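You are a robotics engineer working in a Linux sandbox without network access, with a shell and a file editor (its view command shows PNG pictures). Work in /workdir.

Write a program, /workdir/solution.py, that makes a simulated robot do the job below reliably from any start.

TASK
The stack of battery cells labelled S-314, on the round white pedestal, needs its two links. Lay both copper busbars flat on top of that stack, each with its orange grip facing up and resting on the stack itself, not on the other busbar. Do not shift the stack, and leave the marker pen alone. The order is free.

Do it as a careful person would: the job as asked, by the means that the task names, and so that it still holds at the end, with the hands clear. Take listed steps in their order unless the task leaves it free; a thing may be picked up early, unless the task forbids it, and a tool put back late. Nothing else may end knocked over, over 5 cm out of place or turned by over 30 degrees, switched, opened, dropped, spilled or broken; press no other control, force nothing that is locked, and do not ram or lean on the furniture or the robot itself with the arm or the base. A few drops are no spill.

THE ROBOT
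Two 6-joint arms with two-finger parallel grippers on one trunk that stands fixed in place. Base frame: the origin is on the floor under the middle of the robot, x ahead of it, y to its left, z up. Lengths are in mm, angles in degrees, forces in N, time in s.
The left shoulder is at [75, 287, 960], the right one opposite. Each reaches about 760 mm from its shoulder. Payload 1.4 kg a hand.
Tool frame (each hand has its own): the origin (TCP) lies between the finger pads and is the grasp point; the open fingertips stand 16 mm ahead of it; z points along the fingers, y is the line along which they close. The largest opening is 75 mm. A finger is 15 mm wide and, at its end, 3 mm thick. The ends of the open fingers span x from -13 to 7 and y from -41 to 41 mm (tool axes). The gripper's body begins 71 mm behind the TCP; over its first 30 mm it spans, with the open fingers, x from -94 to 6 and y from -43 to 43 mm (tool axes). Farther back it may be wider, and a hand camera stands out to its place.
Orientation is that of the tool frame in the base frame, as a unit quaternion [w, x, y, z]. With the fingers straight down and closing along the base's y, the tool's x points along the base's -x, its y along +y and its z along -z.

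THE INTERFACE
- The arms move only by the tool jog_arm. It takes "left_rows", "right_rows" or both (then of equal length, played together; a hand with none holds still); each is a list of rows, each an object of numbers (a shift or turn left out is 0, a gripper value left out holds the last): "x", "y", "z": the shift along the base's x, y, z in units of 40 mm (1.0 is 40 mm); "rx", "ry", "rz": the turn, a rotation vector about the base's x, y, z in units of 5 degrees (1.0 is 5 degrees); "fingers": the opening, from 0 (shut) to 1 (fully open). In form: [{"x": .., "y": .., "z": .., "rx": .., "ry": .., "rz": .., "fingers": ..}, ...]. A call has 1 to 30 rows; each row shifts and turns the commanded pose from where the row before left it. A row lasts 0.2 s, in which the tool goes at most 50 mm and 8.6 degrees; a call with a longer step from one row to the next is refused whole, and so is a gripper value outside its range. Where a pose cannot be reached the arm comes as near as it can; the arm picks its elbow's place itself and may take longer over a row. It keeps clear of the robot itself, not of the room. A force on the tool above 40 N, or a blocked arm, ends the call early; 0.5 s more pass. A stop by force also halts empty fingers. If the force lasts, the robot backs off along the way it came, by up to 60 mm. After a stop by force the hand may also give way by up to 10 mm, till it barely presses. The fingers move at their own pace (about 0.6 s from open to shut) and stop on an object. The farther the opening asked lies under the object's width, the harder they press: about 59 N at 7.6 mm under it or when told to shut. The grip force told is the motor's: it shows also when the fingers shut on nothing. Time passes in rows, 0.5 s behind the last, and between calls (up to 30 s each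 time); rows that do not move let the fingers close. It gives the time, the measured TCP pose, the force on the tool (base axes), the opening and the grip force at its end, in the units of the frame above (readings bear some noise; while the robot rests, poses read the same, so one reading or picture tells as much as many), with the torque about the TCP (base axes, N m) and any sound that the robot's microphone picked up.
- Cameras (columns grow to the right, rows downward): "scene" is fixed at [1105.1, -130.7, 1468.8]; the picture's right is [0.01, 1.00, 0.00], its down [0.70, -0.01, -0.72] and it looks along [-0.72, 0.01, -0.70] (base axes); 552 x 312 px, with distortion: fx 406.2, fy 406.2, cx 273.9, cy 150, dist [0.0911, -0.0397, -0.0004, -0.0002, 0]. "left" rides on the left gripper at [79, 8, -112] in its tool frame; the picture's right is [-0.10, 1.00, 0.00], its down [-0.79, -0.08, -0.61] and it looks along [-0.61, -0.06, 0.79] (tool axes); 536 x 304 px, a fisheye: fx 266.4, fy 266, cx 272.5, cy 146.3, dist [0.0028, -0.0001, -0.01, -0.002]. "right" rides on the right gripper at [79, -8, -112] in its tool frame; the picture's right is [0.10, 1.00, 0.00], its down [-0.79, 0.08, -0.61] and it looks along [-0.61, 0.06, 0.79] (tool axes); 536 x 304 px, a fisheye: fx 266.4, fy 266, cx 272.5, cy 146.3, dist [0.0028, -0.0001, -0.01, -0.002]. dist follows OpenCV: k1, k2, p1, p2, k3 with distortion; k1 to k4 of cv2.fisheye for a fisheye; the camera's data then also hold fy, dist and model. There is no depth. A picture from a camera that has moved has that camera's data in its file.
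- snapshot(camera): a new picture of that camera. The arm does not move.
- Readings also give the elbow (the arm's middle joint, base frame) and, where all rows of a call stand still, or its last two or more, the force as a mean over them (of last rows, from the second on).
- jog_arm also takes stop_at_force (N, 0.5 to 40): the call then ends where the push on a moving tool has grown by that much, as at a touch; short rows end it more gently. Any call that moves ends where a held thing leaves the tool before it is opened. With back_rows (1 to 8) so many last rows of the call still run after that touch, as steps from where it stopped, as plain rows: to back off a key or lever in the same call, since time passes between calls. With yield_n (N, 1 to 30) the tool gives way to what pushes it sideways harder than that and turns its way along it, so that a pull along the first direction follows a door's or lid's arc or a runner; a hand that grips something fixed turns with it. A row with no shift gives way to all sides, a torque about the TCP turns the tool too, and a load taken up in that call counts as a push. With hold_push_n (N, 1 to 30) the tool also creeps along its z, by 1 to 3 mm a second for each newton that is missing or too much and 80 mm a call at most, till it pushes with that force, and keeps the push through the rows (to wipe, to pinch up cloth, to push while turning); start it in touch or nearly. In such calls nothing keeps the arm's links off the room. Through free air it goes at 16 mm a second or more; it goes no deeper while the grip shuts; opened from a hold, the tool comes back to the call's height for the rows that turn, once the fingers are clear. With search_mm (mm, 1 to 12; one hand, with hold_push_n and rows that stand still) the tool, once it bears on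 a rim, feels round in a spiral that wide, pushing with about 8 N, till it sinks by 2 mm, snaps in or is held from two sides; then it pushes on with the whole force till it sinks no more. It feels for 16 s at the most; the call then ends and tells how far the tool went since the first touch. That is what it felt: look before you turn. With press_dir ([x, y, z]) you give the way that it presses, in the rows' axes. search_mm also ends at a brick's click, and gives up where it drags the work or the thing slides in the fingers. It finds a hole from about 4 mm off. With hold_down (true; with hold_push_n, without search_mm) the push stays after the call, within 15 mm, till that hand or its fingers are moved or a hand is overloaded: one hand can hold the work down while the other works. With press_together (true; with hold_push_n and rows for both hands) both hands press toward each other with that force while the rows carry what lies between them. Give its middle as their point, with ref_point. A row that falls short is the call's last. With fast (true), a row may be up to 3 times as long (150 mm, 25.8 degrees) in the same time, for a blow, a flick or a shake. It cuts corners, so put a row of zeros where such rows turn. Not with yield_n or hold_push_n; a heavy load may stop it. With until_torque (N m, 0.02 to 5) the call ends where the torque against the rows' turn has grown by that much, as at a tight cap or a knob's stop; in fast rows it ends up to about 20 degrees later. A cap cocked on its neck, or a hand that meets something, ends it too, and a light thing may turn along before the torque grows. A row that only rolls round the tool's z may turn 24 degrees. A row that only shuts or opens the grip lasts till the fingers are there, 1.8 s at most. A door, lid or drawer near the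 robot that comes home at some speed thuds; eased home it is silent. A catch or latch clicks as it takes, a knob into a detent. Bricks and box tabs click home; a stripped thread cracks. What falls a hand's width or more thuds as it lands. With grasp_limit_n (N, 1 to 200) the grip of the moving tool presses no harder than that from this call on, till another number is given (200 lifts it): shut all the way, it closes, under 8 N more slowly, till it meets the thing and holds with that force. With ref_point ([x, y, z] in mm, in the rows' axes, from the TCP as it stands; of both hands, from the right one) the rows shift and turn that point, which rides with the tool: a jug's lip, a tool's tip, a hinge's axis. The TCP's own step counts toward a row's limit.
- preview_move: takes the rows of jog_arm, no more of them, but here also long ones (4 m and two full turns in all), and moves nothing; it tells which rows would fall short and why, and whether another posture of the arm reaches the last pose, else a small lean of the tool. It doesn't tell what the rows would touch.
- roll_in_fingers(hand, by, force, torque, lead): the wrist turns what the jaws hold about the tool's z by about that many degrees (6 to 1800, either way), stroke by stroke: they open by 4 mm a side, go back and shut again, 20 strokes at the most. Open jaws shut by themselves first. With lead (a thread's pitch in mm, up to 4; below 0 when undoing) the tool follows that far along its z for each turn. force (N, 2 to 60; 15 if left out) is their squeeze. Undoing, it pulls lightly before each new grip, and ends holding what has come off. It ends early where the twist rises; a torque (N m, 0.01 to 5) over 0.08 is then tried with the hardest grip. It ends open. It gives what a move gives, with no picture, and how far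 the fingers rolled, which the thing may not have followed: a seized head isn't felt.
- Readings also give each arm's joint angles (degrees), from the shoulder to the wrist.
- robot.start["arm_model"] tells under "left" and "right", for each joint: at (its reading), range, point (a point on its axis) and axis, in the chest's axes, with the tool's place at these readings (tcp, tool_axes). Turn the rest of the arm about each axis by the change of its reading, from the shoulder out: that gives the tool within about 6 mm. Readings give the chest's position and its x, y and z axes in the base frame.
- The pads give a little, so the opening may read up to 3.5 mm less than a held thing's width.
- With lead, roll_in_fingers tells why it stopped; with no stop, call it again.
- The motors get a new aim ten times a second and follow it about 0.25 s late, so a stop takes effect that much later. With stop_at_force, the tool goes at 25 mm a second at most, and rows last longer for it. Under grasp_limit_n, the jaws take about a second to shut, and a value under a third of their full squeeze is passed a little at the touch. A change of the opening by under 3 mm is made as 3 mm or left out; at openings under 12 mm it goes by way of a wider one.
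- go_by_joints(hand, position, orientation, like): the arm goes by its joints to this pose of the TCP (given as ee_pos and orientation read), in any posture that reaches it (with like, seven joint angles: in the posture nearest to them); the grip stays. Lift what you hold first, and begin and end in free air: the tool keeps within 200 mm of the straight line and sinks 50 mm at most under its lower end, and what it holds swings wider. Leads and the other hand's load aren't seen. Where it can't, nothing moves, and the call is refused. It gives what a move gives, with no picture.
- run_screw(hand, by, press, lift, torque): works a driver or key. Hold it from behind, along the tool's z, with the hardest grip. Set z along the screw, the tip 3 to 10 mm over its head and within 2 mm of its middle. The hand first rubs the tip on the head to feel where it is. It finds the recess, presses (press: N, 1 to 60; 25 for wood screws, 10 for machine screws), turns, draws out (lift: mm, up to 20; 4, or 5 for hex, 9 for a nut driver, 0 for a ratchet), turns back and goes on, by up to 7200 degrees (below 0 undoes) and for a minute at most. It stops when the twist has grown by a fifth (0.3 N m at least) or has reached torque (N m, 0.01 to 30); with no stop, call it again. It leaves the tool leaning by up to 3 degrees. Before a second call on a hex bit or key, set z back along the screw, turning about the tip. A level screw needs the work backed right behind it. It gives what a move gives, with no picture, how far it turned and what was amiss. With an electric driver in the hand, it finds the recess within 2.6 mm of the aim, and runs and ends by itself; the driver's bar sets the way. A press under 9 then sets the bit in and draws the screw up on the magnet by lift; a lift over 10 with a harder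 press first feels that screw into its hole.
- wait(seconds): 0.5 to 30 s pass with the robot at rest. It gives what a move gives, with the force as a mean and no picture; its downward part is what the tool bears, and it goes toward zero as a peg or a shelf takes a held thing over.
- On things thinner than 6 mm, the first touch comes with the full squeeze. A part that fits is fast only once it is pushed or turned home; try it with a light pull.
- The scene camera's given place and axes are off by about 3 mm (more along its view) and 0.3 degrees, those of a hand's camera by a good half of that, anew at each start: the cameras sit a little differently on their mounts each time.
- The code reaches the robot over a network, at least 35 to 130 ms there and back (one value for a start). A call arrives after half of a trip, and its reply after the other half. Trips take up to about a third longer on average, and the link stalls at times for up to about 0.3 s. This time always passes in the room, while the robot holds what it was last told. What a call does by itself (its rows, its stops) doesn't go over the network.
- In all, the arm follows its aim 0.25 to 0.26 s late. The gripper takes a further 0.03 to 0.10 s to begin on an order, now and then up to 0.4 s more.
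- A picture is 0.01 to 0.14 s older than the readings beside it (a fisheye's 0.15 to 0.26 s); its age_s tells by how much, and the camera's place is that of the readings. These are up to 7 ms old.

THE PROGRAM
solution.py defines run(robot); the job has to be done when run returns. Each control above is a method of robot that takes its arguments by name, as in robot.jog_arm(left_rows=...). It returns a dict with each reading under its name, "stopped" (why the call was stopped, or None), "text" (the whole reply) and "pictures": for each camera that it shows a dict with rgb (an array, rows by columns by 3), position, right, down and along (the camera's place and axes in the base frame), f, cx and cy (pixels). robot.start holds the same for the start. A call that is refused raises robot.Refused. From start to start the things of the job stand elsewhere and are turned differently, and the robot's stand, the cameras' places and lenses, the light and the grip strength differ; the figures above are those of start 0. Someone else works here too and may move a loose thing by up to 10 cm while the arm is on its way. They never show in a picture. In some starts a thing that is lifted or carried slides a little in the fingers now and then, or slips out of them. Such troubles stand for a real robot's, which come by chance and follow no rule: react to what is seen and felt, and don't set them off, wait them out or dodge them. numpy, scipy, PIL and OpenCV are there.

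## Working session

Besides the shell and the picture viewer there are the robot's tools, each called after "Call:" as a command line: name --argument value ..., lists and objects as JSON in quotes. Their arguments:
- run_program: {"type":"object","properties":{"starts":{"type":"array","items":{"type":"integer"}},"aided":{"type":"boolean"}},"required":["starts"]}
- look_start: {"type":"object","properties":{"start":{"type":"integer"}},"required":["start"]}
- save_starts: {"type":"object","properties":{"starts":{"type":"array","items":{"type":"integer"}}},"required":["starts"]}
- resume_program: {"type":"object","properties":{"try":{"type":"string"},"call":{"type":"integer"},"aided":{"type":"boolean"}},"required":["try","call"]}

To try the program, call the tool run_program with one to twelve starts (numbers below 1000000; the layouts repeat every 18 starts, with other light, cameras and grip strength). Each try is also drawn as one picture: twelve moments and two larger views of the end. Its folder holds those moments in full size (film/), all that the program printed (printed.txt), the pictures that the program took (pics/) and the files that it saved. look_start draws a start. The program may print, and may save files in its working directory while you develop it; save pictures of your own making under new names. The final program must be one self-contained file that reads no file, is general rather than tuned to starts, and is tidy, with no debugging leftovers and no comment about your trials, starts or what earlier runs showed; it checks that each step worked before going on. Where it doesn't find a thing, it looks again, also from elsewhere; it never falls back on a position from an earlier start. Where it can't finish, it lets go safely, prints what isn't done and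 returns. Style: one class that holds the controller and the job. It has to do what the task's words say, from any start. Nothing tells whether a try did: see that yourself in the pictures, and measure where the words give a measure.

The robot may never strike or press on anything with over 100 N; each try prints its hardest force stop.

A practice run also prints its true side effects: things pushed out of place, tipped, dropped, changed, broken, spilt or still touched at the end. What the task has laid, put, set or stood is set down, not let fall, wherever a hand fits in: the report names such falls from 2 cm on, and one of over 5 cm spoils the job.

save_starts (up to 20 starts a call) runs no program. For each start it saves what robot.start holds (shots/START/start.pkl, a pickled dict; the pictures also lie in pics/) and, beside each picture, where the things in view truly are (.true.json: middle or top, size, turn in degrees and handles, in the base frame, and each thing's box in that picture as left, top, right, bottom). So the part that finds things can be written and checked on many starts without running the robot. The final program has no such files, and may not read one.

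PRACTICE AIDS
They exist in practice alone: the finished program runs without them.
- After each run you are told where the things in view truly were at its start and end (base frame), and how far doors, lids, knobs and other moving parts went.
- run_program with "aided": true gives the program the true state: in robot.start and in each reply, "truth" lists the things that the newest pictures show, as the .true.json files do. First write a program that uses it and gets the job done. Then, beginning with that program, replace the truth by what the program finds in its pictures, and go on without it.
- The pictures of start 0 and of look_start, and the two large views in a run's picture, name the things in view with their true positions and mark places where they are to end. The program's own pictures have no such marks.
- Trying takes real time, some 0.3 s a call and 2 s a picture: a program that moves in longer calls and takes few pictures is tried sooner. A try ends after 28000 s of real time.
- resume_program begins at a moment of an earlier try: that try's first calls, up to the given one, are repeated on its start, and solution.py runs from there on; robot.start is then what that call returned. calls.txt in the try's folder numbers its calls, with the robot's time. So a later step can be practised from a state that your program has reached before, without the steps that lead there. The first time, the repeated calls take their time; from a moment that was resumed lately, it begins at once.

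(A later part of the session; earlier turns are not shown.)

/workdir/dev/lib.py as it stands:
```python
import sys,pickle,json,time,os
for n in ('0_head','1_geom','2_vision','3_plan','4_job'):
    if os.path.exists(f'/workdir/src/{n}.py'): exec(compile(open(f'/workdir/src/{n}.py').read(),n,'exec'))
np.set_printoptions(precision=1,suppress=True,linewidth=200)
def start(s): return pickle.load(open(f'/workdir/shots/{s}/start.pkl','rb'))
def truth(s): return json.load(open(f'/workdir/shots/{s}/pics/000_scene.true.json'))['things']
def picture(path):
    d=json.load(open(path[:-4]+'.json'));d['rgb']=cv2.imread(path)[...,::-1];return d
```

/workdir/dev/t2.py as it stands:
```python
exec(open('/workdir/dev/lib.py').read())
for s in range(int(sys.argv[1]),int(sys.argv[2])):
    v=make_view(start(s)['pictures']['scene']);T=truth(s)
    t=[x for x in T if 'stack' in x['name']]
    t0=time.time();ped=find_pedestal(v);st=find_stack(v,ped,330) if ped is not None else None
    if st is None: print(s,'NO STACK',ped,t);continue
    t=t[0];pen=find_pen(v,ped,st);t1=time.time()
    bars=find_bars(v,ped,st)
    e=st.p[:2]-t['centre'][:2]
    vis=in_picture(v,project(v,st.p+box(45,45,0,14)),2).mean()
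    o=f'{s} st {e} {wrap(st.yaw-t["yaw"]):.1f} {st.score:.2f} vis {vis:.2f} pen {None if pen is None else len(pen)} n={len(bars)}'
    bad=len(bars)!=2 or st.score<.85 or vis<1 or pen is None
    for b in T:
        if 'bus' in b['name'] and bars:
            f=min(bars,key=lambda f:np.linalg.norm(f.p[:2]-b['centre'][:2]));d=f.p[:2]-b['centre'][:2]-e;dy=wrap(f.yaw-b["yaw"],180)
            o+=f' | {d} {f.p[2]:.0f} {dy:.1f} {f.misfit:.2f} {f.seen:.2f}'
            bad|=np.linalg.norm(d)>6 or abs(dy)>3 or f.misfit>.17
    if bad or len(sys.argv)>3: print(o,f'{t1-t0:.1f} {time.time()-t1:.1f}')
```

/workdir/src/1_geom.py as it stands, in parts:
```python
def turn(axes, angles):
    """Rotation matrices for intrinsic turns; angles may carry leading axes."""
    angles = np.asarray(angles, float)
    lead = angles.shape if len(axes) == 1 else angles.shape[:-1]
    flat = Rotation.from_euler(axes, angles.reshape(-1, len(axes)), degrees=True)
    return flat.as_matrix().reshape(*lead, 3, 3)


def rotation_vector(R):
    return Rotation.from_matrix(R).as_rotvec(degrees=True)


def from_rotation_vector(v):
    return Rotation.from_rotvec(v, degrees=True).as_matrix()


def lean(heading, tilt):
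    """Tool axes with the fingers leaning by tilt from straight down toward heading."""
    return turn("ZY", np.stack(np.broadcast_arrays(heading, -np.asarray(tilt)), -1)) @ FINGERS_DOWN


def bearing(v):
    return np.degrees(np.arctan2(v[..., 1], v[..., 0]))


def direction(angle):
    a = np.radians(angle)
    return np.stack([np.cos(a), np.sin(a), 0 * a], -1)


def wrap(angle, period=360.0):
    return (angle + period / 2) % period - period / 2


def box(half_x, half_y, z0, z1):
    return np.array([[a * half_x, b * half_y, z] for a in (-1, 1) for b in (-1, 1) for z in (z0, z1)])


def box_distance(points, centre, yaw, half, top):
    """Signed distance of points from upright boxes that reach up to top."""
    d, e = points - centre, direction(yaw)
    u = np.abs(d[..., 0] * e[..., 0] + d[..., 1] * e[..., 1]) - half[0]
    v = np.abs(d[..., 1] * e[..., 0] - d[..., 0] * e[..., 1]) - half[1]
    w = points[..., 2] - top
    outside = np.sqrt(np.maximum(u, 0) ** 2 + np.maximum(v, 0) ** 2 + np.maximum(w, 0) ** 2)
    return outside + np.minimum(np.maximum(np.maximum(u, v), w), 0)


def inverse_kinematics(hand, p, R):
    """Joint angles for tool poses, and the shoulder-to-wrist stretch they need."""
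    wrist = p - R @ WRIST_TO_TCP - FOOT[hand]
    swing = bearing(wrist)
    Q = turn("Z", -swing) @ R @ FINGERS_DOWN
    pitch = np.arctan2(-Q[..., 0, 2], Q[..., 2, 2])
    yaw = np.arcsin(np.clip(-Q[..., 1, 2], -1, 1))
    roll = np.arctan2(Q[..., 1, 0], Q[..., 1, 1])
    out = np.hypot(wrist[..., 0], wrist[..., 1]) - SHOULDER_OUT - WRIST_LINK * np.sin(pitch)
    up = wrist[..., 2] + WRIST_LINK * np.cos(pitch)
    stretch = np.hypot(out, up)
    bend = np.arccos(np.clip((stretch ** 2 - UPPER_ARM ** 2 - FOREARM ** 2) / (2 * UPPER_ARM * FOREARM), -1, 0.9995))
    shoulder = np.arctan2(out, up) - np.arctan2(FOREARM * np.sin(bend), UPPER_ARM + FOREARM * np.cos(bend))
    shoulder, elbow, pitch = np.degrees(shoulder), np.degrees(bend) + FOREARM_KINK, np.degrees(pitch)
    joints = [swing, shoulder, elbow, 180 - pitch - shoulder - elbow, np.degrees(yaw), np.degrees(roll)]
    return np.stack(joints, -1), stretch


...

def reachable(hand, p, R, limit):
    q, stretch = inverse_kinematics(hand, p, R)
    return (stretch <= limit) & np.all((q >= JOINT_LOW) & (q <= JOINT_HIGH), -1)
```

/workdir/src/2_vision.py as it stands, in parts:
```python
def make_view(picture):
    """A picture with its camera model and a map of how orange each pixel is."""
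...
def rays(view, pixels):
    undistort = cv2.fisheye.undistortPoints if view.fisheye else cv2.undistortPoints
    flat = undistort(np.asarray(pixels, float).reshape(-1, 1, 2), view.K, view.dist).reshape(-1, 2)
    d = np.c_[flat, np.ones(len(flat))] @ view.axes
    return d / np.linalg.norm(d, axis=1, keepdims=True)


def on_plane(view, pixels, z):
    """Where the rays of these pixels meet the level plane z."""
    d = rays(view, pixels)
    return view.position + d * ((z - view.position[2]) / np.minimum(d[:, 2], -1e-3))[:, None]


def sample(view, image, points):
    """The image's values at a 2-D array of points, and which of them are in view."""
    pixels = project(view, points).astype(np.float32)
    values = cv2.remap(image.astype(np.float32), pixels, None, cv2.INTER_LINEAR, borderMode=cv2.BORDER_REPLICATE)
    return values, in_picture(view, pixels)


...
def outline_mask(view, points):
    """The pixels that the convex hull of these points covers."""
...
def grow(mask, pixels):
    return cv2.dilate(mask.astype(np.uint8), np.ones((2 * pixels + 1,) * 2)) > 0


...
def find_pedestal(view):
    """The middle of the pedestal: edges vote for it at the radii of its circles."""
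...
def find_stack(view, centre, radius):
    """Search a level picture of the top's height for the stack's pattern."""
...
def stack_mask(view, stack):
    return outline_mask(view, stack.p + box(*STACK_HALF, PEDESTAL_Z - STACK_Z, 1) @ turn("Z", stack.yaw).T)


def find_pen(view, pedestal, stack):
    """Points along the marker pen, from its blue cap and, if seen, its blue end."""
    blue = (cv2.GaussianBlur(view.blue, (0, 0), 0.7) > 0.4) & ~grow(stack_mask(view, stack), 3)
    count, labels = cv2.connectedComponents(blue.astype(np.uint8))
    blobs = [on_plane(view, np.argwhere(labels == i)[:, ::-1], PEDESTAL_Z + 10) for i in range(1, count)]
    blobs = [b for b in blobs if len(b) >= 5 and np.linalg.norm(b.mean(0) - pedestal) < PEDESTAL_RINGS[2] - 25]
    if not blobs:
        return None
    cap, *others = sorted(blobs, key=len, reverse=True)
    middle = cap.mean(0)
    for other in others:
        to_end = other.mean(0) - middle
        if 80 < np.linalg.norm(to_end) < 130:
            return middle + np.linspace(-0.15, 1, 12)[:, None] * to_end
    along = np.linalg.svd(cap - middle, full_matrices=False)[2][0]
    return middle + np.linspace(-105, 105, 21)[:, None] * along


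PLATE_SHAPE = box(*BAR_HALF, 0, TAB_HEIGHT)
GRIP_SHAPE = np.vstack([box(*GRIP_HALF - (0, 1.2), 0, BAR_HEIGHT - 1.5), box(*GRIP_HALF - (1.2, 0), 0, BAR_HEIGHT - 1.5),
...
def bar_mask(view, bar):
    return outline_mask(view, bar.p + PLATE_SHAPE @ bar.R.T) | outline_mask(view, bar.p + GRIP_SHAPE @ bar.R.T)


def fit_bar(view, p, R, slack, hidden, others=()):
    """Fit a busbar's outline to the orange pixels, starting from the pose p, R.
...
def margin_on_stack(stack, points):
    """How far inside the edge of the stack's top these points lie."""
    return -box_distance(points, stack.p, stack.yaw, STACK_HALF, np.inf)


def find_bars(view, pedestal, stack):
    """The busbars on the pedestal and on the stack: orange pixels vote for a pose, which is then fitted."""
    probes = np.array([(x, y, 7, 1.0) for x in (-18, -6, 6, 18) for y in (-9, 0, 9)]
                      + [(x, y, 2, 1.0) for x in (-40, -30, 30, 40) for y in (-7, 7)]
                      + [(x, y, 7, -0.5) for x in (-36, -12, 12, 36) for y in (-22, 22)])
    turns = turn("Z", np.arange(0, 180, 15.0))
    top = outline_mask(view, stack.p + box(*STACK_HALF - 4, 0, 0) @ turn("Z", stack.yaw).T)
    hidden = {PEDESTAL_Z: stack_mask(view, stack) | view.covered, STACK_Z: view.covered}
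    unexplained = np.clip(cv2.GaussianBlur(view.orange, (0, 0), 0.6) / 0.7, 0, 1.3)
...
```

View /workdir/m0.png

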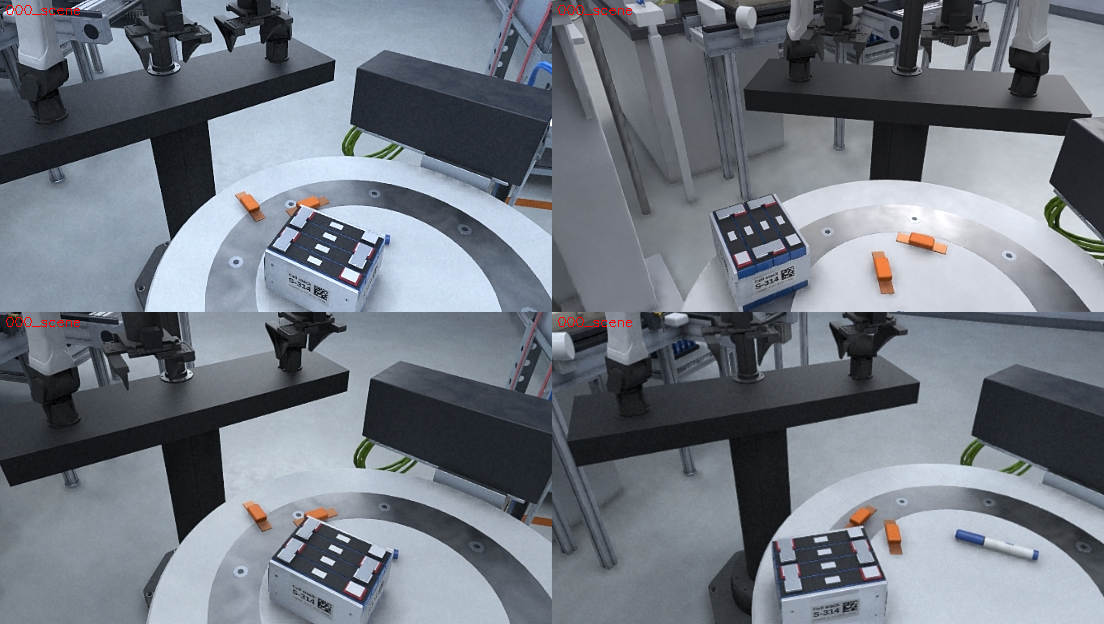

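```bash
cd /workdir && cat > src/0_head.py <<'E'
"""Lay both copper busbars flat, grip up, on the cell stack on the pedestal.

The scene camera finds the pedestal, the stack, the busbars and the pen, and
checks each laying; the hand cameras guide each grasp.  The stack can stand at
the very end of the arms' reach, so the hand works leaning forward and holds a
busbar by the ends of its grip.  A busbar that the laying arm cannot take that
way is first set down on the pedestal where it can.

Lengths are in mm and angles in degrees.  A busbar's pose is that of the middle
of its underside, with x along it and z through its grip.
"""
from types import SimpleNamespace as Record

import cv2
import numpy as np
from scipy.spatial.transform import Rotation

HANDS = ("left", "right")
UP = np.array([0.0, 0.0, 1.0])

# The work.
PEDESTAL_Z = 770.0
PEDESTAL_RINGS = (187.0, 265.0, 358.0)      # steel ring inside, outside, rim
PEDESTAL_RADIUS = PEDESTAL_RINGS[2]
STACK_Z = 866.0
STACK_HALF = np.array([75.0, 60.0])
PATTERN_Z = 863.0                           # height of the top's markings
BAR_HALF = np.array([45.0, 12.5])
GRIP_HALF = np.array([22.0, 12.5])
BAR_HEIGHT = 14.0
TAB_HEIGHT = 2.5
PEN_HEIGHT = 20.0
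HOUSING = Record(offset=np.array([-190.0, 390.0, 0.0]), yaw=17.0, half=(215.0, 85.0), top=960.0)    # by the pedestal

# The arms.  Joints: swing, shoulder, elbow, wrist pitch, wrist yaw, roll.
FOOT = {"left": np.array([60.0, 300.0, 960.0]), "right": np.array([60.0, -300.0, 960.0])}
SHOULDER_OUT, UPPER_ARM, FOREARM, FOREARM_KINK, WRIST_LINK = 20.0, 264.0, 252.24, 13.76, 74.0
WRIST_TO_TCP = np.array([44.0, 0.0, 166.3])
JOINT_LOW = np.array([-120.0, -60.0, 2.0, -85.0, -80.0, -112.0])
JOINT_HIGH = np.array([120.0, 115.0, 165.0, 86.0, 80.0, 112.0])
LONGEST_STRETCH = 509.0                     # shoulder to wrist, the elbow still a little bent
FINGERS_DOWN = np.diag([-1.0, 1.0, -1.0])
FINGERTIP = np.array([7.0, 0.0, 16.0])      # its lower corner, in the tool frame
FULL_OPENING = 75.0
CRUISE_Z = 1000.0                           # an empty hand travels above everything
E
python3 - <<'E'
s=open('src/1_geom.py').read()
s=s.replace('''def box_distance(points, centre, yaw, half, top):
    """Signed distance of points from upright boxes that reach up to top."""
''','''def carried(points, p, R):
    """Where points that ride with the poses p, R are."""
    return p[..., None, :] + points @ np.swapaxes(R, -1, -2)


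def box_distance(points, centre, yaw, half, top):
    """Signed distance of points from an upright box that reaches up to top."""
''')
s=s.replace('''    bend = np.arccos(np.clip((stretch ** 2 - UPPER_ARM ** 2 - FOREARM ** 2) / (2 * UPPER_ARM * FOREARM), -1, 0.9995))
''','''    span = np.clip(stretch, 100.0, LONGEST_STRETCH)
    bend = np.arccos((span ** 2 - UPPER_ARM ** 2 - FOREARM ** 2) / (2 * UPPER_ARM * FOREARM))
''')
s=s[:s.index('\n\ndef reachable')]
open('src/1_geom.py','w').write(s)

s=open('src/2_vision.py').read()
s=s.replace("PEDESTAL_RINGS[2]","PEDESTAL_RADIUS")
a=s.index('def find_pen');b=s.index('PLATE_SHAPE =')
s=s[:a]+'''def find_pen(view, pedestal, stack):
    """A box round the marker pen, from its blue cap and, if seen, its blue end."""
    blue = (cv2.GaussianBlur(view.blue, (0, 0), 0.7) > 0.4) & ~grow(stack_mask(view, stack), 3) & ~view.covered
    count, labels = cv2.connectedComponents(blue.astype(np.uint8))
    blobs = [on_plane(view, np.argwhere(labels == i)[:, ::-1], PEDESTAL_Z + PEN_HEIGHT / 2) for i in range(1, count)]
    blobs = [b for b in blobs if len(b) >= 5 and np.linalg.norm(b.mean(0) - pedestal) < PEDESTAL_RADIUS - 25]
    if not blobs:
        return None
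    cap, *others = sorted(blobs, key=len, reverse=True)
    middle, top = cap.mean(0), PEDESTAL_Z + PEN_HEIGHT
    for other in others:
        to_end = other.mean(0) - middle
        if 80 < np.linalg.norm(to_end) < 130:
            return Record(cap=middle, p=middle + 0.42 * to_end, yaw=bearing(to_end), half=(70.0, 11.0), top=top)
    along = np.linalg.svd(cap - middle, full_matrices=False)[2][0]
    return Record(cap=middle, p=middle, yaw=bearing(along), half=(115.0, 18.0), top=top)


'''+s[b:]
a=s.index('def find_bars')
s=s[:a]+'''def locate_bar(view, p, R, slack, hidden, others=()):
    """Fit a busbar that is expected near the pose p, R, also from the orange patches next to it."""
    middle = p + R[:, 2] * BAR_HEIGHT / 2
    distance = np.linalg.norm(middle - view.position)
    orange = view.orange > 0.8
    for other in others:
        orange &= ~grow(bar_mask(view, other), 1)
    _, _, stats, centres = cv2.connectedComponentsWithStats(orange.astype(np.uint8))
    centres = centres[1:][stats[1:, cv2.CC_STAT_AREA] > 150 * (view.K[0, 0] / distance) ** 2]
    shifts = []
    if len(centres):
        seen_at = view.position + distance * rays(view, centres) if slack[2] else on_plane(view, centres, middle[2])
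        shifts = sorted((s for s in seen_at - middle if np.linalg.norm(s) < 2.5 * slack[0]), key=np.linalg.norm)[:2]
    best = None
    for shift in shifts + [np.zeros(3)]:
        bar = fit_bar(view, p + shift, R, slack, hidden, others)
        if bar and np.linalg.norm(bar.p - p) < 2.5 * slack[0] and bar.misfit < (best.misfit if best else 0.5):
            best = bar
        if best and best.misfit < 0.15:
            break
    return best


def find_bars(view, pedestal, stack):
    """The busbars on the stack and on the pedestal: orange pixels vote for a pose, which is then fitted."""
    probes = np.array([(x, y, 7, 1.0) for x in (-18, -6, 6, 18) for y in (-9, 0, 9)]
                      + [(x, y, 2, 1.0) for x in (-40, -30, 30, 40) for y in (-7, 7)]
                      + [(x, y, 7, -0.5) for x in (-36, -12, 12, 36) for y in (-22, 22)])
    top = outline_mask(view, stack.p + box(*STACK_HALF - 4, 0, 0) @ turn("Z", stack.yaw).T)
    hidden = {STACK_Z: view.covered, PEDESTAL_Z: stack_mask(view, stack) | view.covered}
    unexplained = np.clip(cv2.GaussianBlur(view.orange, (0, 0), 0.6) / 0.7, 0, 1.3) * ~view.covered

    def vote(z):
        image = unexplained * (top if z == STACK_Z else ~top)
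        pixels = np.argwhere(image > 0.9)[:, ::-1]
        spots = on_plane(view, pixels, z + 7) if len(pixels) else np.zeros((0, 3))
        spots[:, 2] = z
        spots = spots[np.linalg.norm((spots - pedestal)[:, :2], axis=1) < PEDESTAL_RADIUS + 15]
        spots, best = spots[::len(spots) // 500 + 1], None
        for R in turn("Z", np.arange(0, 180, 15.0)) if len(spots) else ():
            score = sample(view, image, spots[:, None] + probes[:, :3] @ R.T)[0] @ probes[:, 3]
            if score.max() > (best.score if best else 6):
                best = Record(score=score.max(), p=spots[score.argmax()], R=R)
        return best

    def fit(bar, others):
        return fit_bar(view, bar.p, bar.R, (30, 30, 0, 0, 0, 60), hidden[bar.p[2]], others)

    bars = []
    for z in (STACK_Z,) * 2 + (PEDESTAL_Z,) * 3:
        seed = vote(z) if len(bars) < 2 else None
        if seed:
            bar = fit(seed, bars)
            unexplained[grow(bar_mask(view, bar or seed), 2)] = 0
            bars += [bar] if bar else []
    for i in (0, 1, 0) if len(bars) == 2 else ():
        bars[i] = fit(bars[i], [bars[1 - i]]) or bars[i]
    return [bar for bar in bars if bar.misfit < 0.6]
'''
open('src/2_vision.py','w').write(s)
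E
cat > src/3_plan.py <<'E'


BAR_OUTLINE = np.array([(x, y, 0.0) for x in np.linspace(-1, 1, 7) * BAR_HALF[0] for y in (-BAR_HALF[1], BAR_HALF[1])])
OPENING = {True: 70.0, False: 56.0}         # for a grasp by the grip's ends, or by its sides
LAYING_TILTS = (66.0, 70.0, 74.0, 78.0)


def hand_outline(opening):
    """Points that outline the fingers, body, wrist and camera, in the tool frame."""
    gap = opening / 2
    sections = (((7, -13), gap + 3, 16), ((7, -16), gap + 10, -15), ((7, -20), gap + 24, -50),
                ((6, -44, -94), 45, -71), ((6, -44, -94), 50, -120), ((-9, -79), 35, -190),
                ((50, 91), 22, -100), ((50, 91), 22, -124))
    return np.array([(x, side * y, z) for xs, y, z in sections for x in xs for side in (-1, 0, 1)], float)


def combinations(*options):
    return [grid.ravel() for grid in np.meshgrid(*(np.asarray(o, float) for o in options))]


def lack(value, wanted):
    """The square of what a value lacks."""
    return np.maximum(wanted - value, 0) ** 2


def obstacles(world, but=None):
    things = [Record(p=world.stack.p, yaw=world.stack.yaw, half=STACK_HALF, top=STACK_Z),
              Record(p=world.pedestal + HOUSING.offset, **vars(HOUSING))]
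    things += [Record(p=b.p, yaw=b.yaw, half=BAR_HALF, top=b.p[2] + BAR_HEIGHT) for b in world.bars if b is not but]
    return things + ([world.pen] if world.pen else [])


def clearance(points, things, level=False):
    """The least distance of each set of points from the things; with level, as seen from above."""
    distances = [box_distance(points, t.p, t.yaw, t.half, np.inf if level else t.top).min(-1) for t in things]
    return np.min(distances, 0) if things else np.full(points.shape[:-2], np.inf)


def strain(hand, p, R):
    """What tool poses cost the arm: infinite where it cannot take them."""
    q, stretch = inverse_kinematics(hand, p, R)
    possible = (stretch <= LONGEST_STRETCH) & np.all((q >= JOINT_LOW) & (q <= JOINT_HIGH), -1)
    return np.where(possible, (q[..., 4] ** 2 + q[..., 5] ** 2) / 700, np.inf), stretch


def grasp_poses(bar_p, heading, tilt, by_ends):
    """Tool poses with the fingertips on the tabs (by the ends) or beside the busbar."""
    R = lean(heading, tilt)
    return bar_p + by_ends * TAB_HEIGHT * UP - R @ FINGERTIP, R


def grasp_cost(hand, p, R, by_ends, things):
    effort, stretch = strain(hand, p, R)
    room = clearance(carried(hand_outline(OPENING[by_ends]), p, R), things)
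    return np.where(room > -2, effort + 0.025 * lack(470, stretch) + 0.05 * lack(room, 25), np.inf)


def plan_grasp(world, bar, hand, by_ends):
    """The best way for this hand to take the busbar by the ends of its grip, or by its sides."""
    tilts = (20, 32, 45, 49) if bar.p[2] < STACK_Z else (45, 55) + LAYING_TILTS
    flip, skew, tilt, back = combinations((0, 180), (0, -12, 12), tilts, (0,) if by_ends else (0, 14, 24, 34))
    heading = bar.yaw + flip + 90 * by_ends + skew
    p, R = grasp_poses(bar.p - back[:, None] * direction(heading), heading, tilt, by_ends)
    cost = grasp_cost(hand, p, R, by_ends, obstacles(world, bar))
    cost += np.abs(skew) + 0.012 * back ** 2 + 0.015 * lack(tilt, 45) + (8 * (tilt > 45) if bar.p[2] < STACK_Z else 0)
    cost += strain(hand, p - 50 * direction(heading) + 45 * UP, R)[0] / 4
    i = np.argmin(cost)
    return Record(cost=cost[i], bar=bar, hand=hand, by_ends=by_ends, heading=heading[i], p=p[i], R=R[i],
                  bar_R=turn("Z", bar.yaw + flip[i]))


def nominal_hold(hand):
    """A busbar in the fingers as a grasp by the ends leaves it: its y points ahead."""
    p, R = grasp_poses(np.zeros(3), 90.0, 45.0, True)
    return Record(hand=hand, by_ends=True, p=-p @ R, R=R.T)


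def release_poses(hold, place, yaw, tilt=None):
    """Tool poses that set the held busbar down: flat, or with the hand at that tilt on its near edge."""
    roll = 0 * yaw if tilt is None else np.maximum(tilt - np.degrees(np.arccos(-hold.R[2, 2])), 0)
    bar_R = turn("ZX", np.stack(np.broadcast_arrays(yaw, roll), -1))
    R = bar_R @ hold.R.T
    return place + BAR_HALF[1] * (bar_R[..., 1] - direction(yaw + 90)) - R @ hold.p, R


def plan_slot(world, hold, least_tilt=0.0):
    """Where on the stack the held busbar goes; a first one leaves room for the second on its near side."""
    stack, laid = world.stack, [t for t in obstacles(world)[2:] if t.top > STACK_Z]
    across = bearing(stack.p - FOOT[hold.hand]) - 90
    steps = np.arange(-48, 49, 4)
    x, y, yaw = combinations(steps, steps, across + wrap(stack.yaw - across, 6) + np.arange(-42, 43, 6))
    place = stack.p + np.c_[x, y, 0 * x]

    def footing(place):
        margin = margin_on_stack(stack, carried(BAR_OUTLINE, place, turn("Z", yaw))).min(-1)
        return np.where(margin > -12, 0.1 * lack(margin, 16) + 0.002 * ((place - stack.p) ** 2).sum(1), np.inf)

    gap = clearance(carried(BAR_OUTLINE, place, turn("Z", yaw)), laid, level=True)
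    cost = np.where(gap > 3, footing(place) + 0.15 * lack(gap, 18), np.inf)
    if not laid:
        cost += np.min([footing(place - (2 * BAR_HALF[1] + g) * direction(yaw + 90)) + 0.15 * lack(g, 18)
                        for g in (9, 13, 17)], 0)
    keep, best = np.argsort(cost)[:4000], Record(cost=np.inf)
    place, yaw, cost = place[keep], yaw[keep], cost[keep]
    for tilt in sorted({max(t, least_tilt) for t in LAYING_TILTS}):
        p, R = release_poses(hold, place, yaw, tilt)
        effort, stretch = strain(hold.hand, p, R)
        points = carried(hand_outline(60.0), p, R)
        total = cost + effort + 0.02 * lack(482, stretch) + 0.03 * lack(66, tilt)
        total += 0.1 * lack(clearance(points[:, -12:], obstacles(world)[:1]), 32) + 0.2 * lack(clearance(points, laid), 8)
        i = np.argmin(total)
        if total[i] < best.cost:
            best = Record(cost=total[i], p=place[i], yaw=yaw[i], tilt=tilt)
    return best


def plan_spot(world, hold, layer):
    """A free place in view on the pedestal from which the laying hand can take the held busbar by its ends."""
    steps = np.arange(-300, 301, 20)
    x, y, yaw = combinations(steps, steps, np.arange(0, 360, 12))
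    place = world.pedestal + np.c_[x, y, 0 * x]
    cost = strain(hold.hand, *release_poses(hold, place, yaw))[0] + 0.01 * lack(PEDESTAL_RADIUS - np.hypot(x, y), 110)
    keep = np.isfinite(cost) & (np.hypot(x, y) < PEDESTAL_RADIUS - 60)
    if not keep.any():
        return Record(cost=np.inf)
    place, yaw, things = place[keep], yaw[keep], obstacles(world)
    cost = grasp_cost(hold.hand, *release_poses(hold, place, yaw), hold.by_ends, things) + cost[keep] / 2
    cost += np.min([grasp_cost(layer, *grasp_poses(place, yaw + side, 45.0, True), True, things) for side in (-90, 90)], 0)
    room = clearance(carried(BAR_OUTLINE, place, turn("Z", yaw)), things, level=True)
    cost += np.where(room > 15, 0.02 * lack(room, 65), np.inf)
    around = carried(BAR_OUTLINE * (1.4, 2.6, 1), place, turn("Z", yaw))
    behind_stack, in_view = sample(world.view, stack_mask(world.view, world.stack), around)
    cost += 40 * np.maximum(behind_stack, ~in_view).mean(1)
    i = np.argmin(cost)
    return Record(cost=cost[i], p=place[i], yaw=yaw[i], tilt=None)


def route(start, goal, outline, things, lowest):
    """Poses from start to goal: straight as seen from above, and as low as clears the things on the way."""
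    (p0, R0), (p1, R1) = start, goal
    spin = rotation_vector(R1 @ R0.T)
    count = int(max(np.linalg.norm((p1 - p0)[:2]) / 20, np.linalg.norm(spin) / 5)) + 2
    part = np.linspace(0, 1, count)[:, None]
    p, R = p0 + part * (p1 - p0), from_rotation_vector(part * spin) @ R0
    points = carried(outline, 0 * p, R)
    ground = np.full(points.shape[:-1], PEDESTAL_Z)
    for t in things:
        near = box_distance(points + p[:, None], t.p, t.yaw, t.half, np.inf) < 22
        ground[near] = np.maximum(ground[near], t.top)
    height = np.maximum((ground + 28 - points[..., 2]).max(1), lowest)
    height[[0, -1]] = np.maximum(height, p[:, 2])[[0, -1]]
    apart = np.abs(np.arange(count)[:, None] - np.arange(count))
    p[:, 2] = (height - 22 * np.maximum(apart - 1, 0)).max(1)
    return list(zip(p, R))
E
cat > dev/t3.py <<'E'
exec(open('/workdir/dev/lib.py').read())
for s in map(int,sys.argv[1:]):
    v=make_view(start(s)['pictures']['scene']);ped=find_pedestal(v);st=find_stack(v,ped,330)
    w=Record(view=v,pedestal=ped,stack=st,pen=find_pen(v,ped,st),bars=find_bars(v,ped,st))
    t0=time.time()
    sl={h:plan_slot(w,nominal_hold(h)) for h in HANDS};H=min(sl,key=lambda h:sl[h].cost);S=sl[H];t1=time.time()
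    p,R=release_poses(nominal_hold(H),S.p,S.yaw,S.tilt)
    m=margin_on_stack(st,carried(BAR_OUTLINE,S.p,turn('Z',S.yaw))).min()
    w2=Record(**vars(w));w2.bars=[Record(p=S.p,yaw=S.yaw)];S2=plan_slot(w2,nominal_hold(H),S.tilt)
    m2=margin_on_stack(st,carried(BAR_OUTLINE,S2.p,turn('Z',S2.yaw))).min()
    print(s,H,[round(sl[h].cost) if np.isfinite(sl[h].cost) else '-' for h in HANDS],'tilt',S.tilt,'str %.0f'%strain(H,p,R)[1],'off %.0f'%wrap(S.yaw+90-bearing(S.p-FOOT[H])),'m %.0f %.0f gap %.0f'%(m,m2,np.linalg.norm(S2.p-S.p)-25),'%.1fs'%(t1-t0))
    for b in w.bars:
        o=f'    {b.p[:2].round()} '
        G=[plan_grasp(w,b,h,e) for h in HANDS for e in (True,False)]
        o+=' '.join(f"{g.hand[0]}{'E' if g.by_ends else 'S'}:{g.cost:.0f}" for g in G)
        g=min(G,key=lambda g:g.cost+(0 if g.hand==H and g.by_ends else 14))
        o+=f" -> {g.hand} {g.by_ends} tilt {np.degrees(np.arccos(-g.R[2,2])):.0f} off {wrap(g.heading-bearing(g.p-FOOT[g.hand])):.0f} back {np.linalg.norm((g.p+g.R@FINGERTIP-b.p)[:2]):.0f} str {strain(g.hand,g.p,g.R)[1]:.0f}"
        if not(g.hand==H and g.by_ends):
            hold=Record(hand=g.hand,by_ends=g.by_ends,p=(b.p-g.p)@g.R,R=g.R.T@g.bar_R);w3=Record(**vars(w));w3.bars=[x for x in w.bars if x is not b]
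            t0=time.time();sp=plan_spot(w3,hold,H);o+=f' spot {sp.p[:2]} {sp.yaw} cost {sp.cost:.0f} {time.time()-t0:.1f}s'
        print(o)
E
sed -i 's/pen {None if pen is None else len(pen)}/pen {pen is not None}/' dev/t2.py; python3 dev/t2.py 42 43 v; python3 dev/t3.py $(seq 0 17)
```

```text
42 st [ 3.3 -0.4] 0.3 0.90 vis 1.00 pen False n=2 | [3.8 1.5] 770 -1.3 0.10 1.04 | [-61.2 -95.5] 770 -88.3 0.10 1.04 0.4 0.1
0 right ['-', 18] tilt 78.0 str 495 off -29 m 14 12 gap 17 0.2s
    [502. 133.] lE:0 lS:18 rE:inf rS:0 -> left True tilt 45 off -11 back 0 str 311 spot [536. -28.] 264.0 cost 5 0.1s
    [ 618. -152.] lE:inf lS:inf rE:0 rS:inf -> right True tilt 45 off 7 back 0 str 415
1 left [4, 5] tilt 74.0 str 484 off 1 m 30 19 gap 18 0.2s
    [537.  81.] lE:8 lS:4 rE:48 rS:2 -> left True tilt 45 off -53 back 0 str 424
    [595. 156.] lE:inf lS:2 rE:inf rS:inf -> left False tilt 45 off 1 back 14 str 376 spot [520. -16.] 0.0 cost 14 0.1s
2 right [5, 2] tilt 66.0 str 483 off -3 m 17 17 gap 18 0.2s
    [559. 106.] lE:inf lS:31 rE:inf rS:59 -> left False tilt 45 off 13 back 34 str 342 spot [ 556. -168.] 324.0 cost 23 0.1s
    [482. -48.] lE:25 lS:0 rE:0 rS:20 -> right True tilt 45 off 6 back 0 str 328
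3 right ['-', 5] tilt 70.0 str 488 off -6 m 15 14 gap 19 0.1s
    [477. -63.] lE:25 lS:1 rE:0 rS:20 -> right True tilt 45 off 5 back 0 str 316
    [455.  37.] lE:0 lS:18 rE:27 rS:3 -> left True tilt 45 off -9 back 0 str 313 spot [584.   4.] 264.0 cost 4 0.1s
4 right ['-', 39] tilt 78.0 str 504 off 15 m 10 4 gap 13 0.2s
    [578.  -8.] lE:2 lS:39 rE:3 rS:17 -> right True tilt 45 off -36 back 0 str 459
    [ 654. -213.] lE:inf lS:inf rE:27 rS:2 -> right False tilt 45 off 30 back 0 str 455 spot [ 576. -144.] 336.0 cost 11 0.1s
5 right ['-', 34] tilt 78.0 str 506 off 14 m 11 7 gap 13 0.2s
    [505.  49.] lE:0 lS:29 rE:23 rS:1 -> left True tilt 45 off -3 back 0 str 347 spot [560. -52.] 264.0 cost 5 0.1s
    [668.  54.] lE:66 lS:52 rE:inf rS:58 -> left False tilt 45 off 35 back 34 str 489 spot [580. -72.] 324.0 cost 2 0.1s
6 right [6, 2] tilt 66.0 str 478 off 3 m 15 15 gap 20 0.1s
    [473. -35.] lE:8 lS:4 rE:9 rS:4 -> right True tilt 45 off 55 back 0 str 397
    [538.  62.] lE:1 lS:14 rE:5 rS:16 -> right True tilt 45 off -42 back 0 str 475
7 right [4, 3] tilt 66.0 str 466 off -19 m 19 16 gap 19 0.2s
    [530.  74.] lE:9 lS:13 rE:0 rS:inf -> right True tilt 45 off -7 back 0 str 438
    [596. 108.] lE:inf lS:2 rE:48 rS:inf -> left False tilt 45 off -3 back 0 str 406 spot [464. 196.] 336.0 cost 13 0.1s
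8 right [118, 10] tilt 78.0 str 489 off 21 m 15 14 gap 18 0.1s
    [620. 119.] lE:2 lS:22 rE:inf rS:30 -> left True tilt 45 off -28 back 0 str 441 spot [556.  56.] 276.0 cost 5 0.1s
    [535. -98.] lE:3 lS:41 rE:31 rS:0 -> right False tilt 45 off -2 back 0 str 352 spot [496.  76.] 84.0 cost 10 0.1s
9 right [39, 4] tilt 70.0 str 481 off -22 m 14 14 gap 19 0.2s
    [556. 158.] lE:2 lS:11 rE:50 rS:inf -> left True tilt 45 off 28 back 0 str 371 spot [504. 152.] 300.0 cost 20 0.1s
    [576.  59.] lE:3 lS:46 rE:inf rS:1 -> right False tilt 45 off 17 back 0 str 470 spot [544.  -8.] 72.0 cost 10 0.0s
10 right ['-', 4] tilt 66.0 str 439 off 30 m 15 14 gap 21 0.1s
    [653. -22.] lE:inf lS:52 rE:inf rS:5 -> right False tilt 45 off -11 back 14 str 479 spot [552. -88.] 348.0 cost 11 0.1s
    [572.  43.] lE:1 lS:40 rE:16 rS:16 -> left True tilt 45 off 16 back 0 str 414 spot [532.  32.] 264.0 cost 5 0.1s
11 right [48, 2] tilt 66.0 str 450 off -0 m 23 20 gap 18 0.1s
    [517. -33.] lE:26 lS:3 rE:0 rS:32 -> right True tilt 45 off 6 back 0 str 366
    [484. 103.] lE:4 lS:9 rE:95 rS:0 -> right False tilt 45 off -14 back 0 str 424 spot [476.  76.] 0.0 cost 14 0.1s
12 right ['-', 39] tilt 78.0 str 507 off -3 m 19 4 gap 11 0.1s
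    [ 655. -223.] lE:inf lS:inf rE:4 rS:16 -> right True tilt 45 off 40 back 0 str 471
    [537. -38.] lE:57 lS:1 rE:5 rS:7 -> right True tilt 45 off 42 back 0 str 420
13 right [104, 17] tilt 78.0 str 497 off -1 m 14 12 gap 17 0.1s
    [512. 143.] lE:0 lS:21 rE:inf rS:9 -> left True tilt 45 off 3 back 0 str 315 spot [500. 116.] 276.0 cost 6 0.1s
    [550. -16.] lE:27 lS:3 rE:13 rS:3 -> right True tilt 45 off 60 back 0 str 482
14 right [54, 5] tilt 66.0 str 470 off -30 m 14 14 gap 17 0.2s
    [547. 117.] lE:7 lS:5 rE:3 rS:inf -> right True tilt 45 off -12 back 0 str 480
    [607. -59.] lE:9 lS:inf rE:23 rS:5 -> right False tilt 45 off 31 back 0 str 454 spot [568. -20.] 348.0 cost 10 0.1s
15 right [18, 2] tilt 66.0 str 433 off 10 m 18 18 gap 18 0.1s
    [443.  71.] lE:4 lS:9 rE:5 rS:7 -> right True tilt 45 off -41 back 0 str 407
    [507. -71.] lE:3 lS:21 rE:5 rS:8 -> right True tilt 45 off -37 back 0 str 371
16 left [2, 10] tilt 66.0 str 484 off -9 m 19 15 gap 18 0.1s
    [529. 144.] lE:23 lS:0 rE:22 rS:65 -> left False tilt 45 off 3 back 0 str 330 spot [516. 116.] 300.0 cost 11 0.1s
    [493. -62.] lE:21 lS:1 rE:5 rS:7 -> left False tilt 45 off 21 back 0 str 411 spot [496. -24.] 288.0 cost 10 0.1s
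17 right [8, 3] tilt 66.0 str 404 off -19 m 15 15 gap 19 0.2s
    [580.  76.] lE:inf lS:0 rE:23 rS:inf -> left False tilt 45 off -9 back 0 str 404 spot [540. 116.] 312.0 cost 5 0.1s
    [429.  75.] lE:13 lS:2 rE:4 rS:7 -> right True tilt 45 off 40 back 0 str 398
```

```bash
cd /workdir && python3 - <<'E'
exec(open('/workdir/dev/lib.py').read())
v=make_view(start(42)['pictures']['scene']);ped=find_pedestal(v);st=find_stack(v,ped,330)
for b in find_bars(v,ped,st): print(b.p,b.yaw,b.misfit,b.seen)
for s in (1,2,7,17):
    v=make_view(start(s)['pictures']['scene']);ped=find_pedestal(v);st=find_stack(v,ped,330);print(s,find_pen(v,ped,st))
v=make_view(start(42)['pictures']['scene'])
im=v.rgb[170:290,220:400,::-1];o=np.clip(v.orange[170:290,220:400]*200,0,255).astype(np.uint8)
cv2.imwrite('m1.png',cv2.resize(np.hstack([im,cv2.cvtColor(o,cv2.COLOR_GRAY2BGR)]),None,fx=3,fy=3,interpolation=cv2.INTER_NEAREST))
E
```

```text
[479. -36. 770.] -3.3350362300417444 0.10135087 1.0431209900627125
[774.1 428.8 770. ] 46.99065774598151 0.5858083 1.4802919969021315
1 namespace(cap=array([644.4, 211.8, 780. ]), p=array([677.1, 244.8, 780. ]), yaw=np.float64(45.29962821489292), half=(70.0, 11.0), top=790.0)
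2 namespace(cap=array([637.1, 143.3, 780. ]), p=array([637.1, 143.3, 780. ]), yaw=np.float64(42.955739380163465), half=(115.0, 18.0), top=790.0)
7 namespace(cap=array([658.7, 227.7, 780. ]), p=array([691.5, 258.2, 780. ]), yaw=np.float64(42.999286336153126), half=(70.0, 11.0), top=790.0)
17 namespace(cap=array([627. , 156.7, 780. ]), p=array([659.4, 188.5, 780. ]), yaw=np.float64(44.54305099269629), half=(70.0, 11.0), top=790.0)
```

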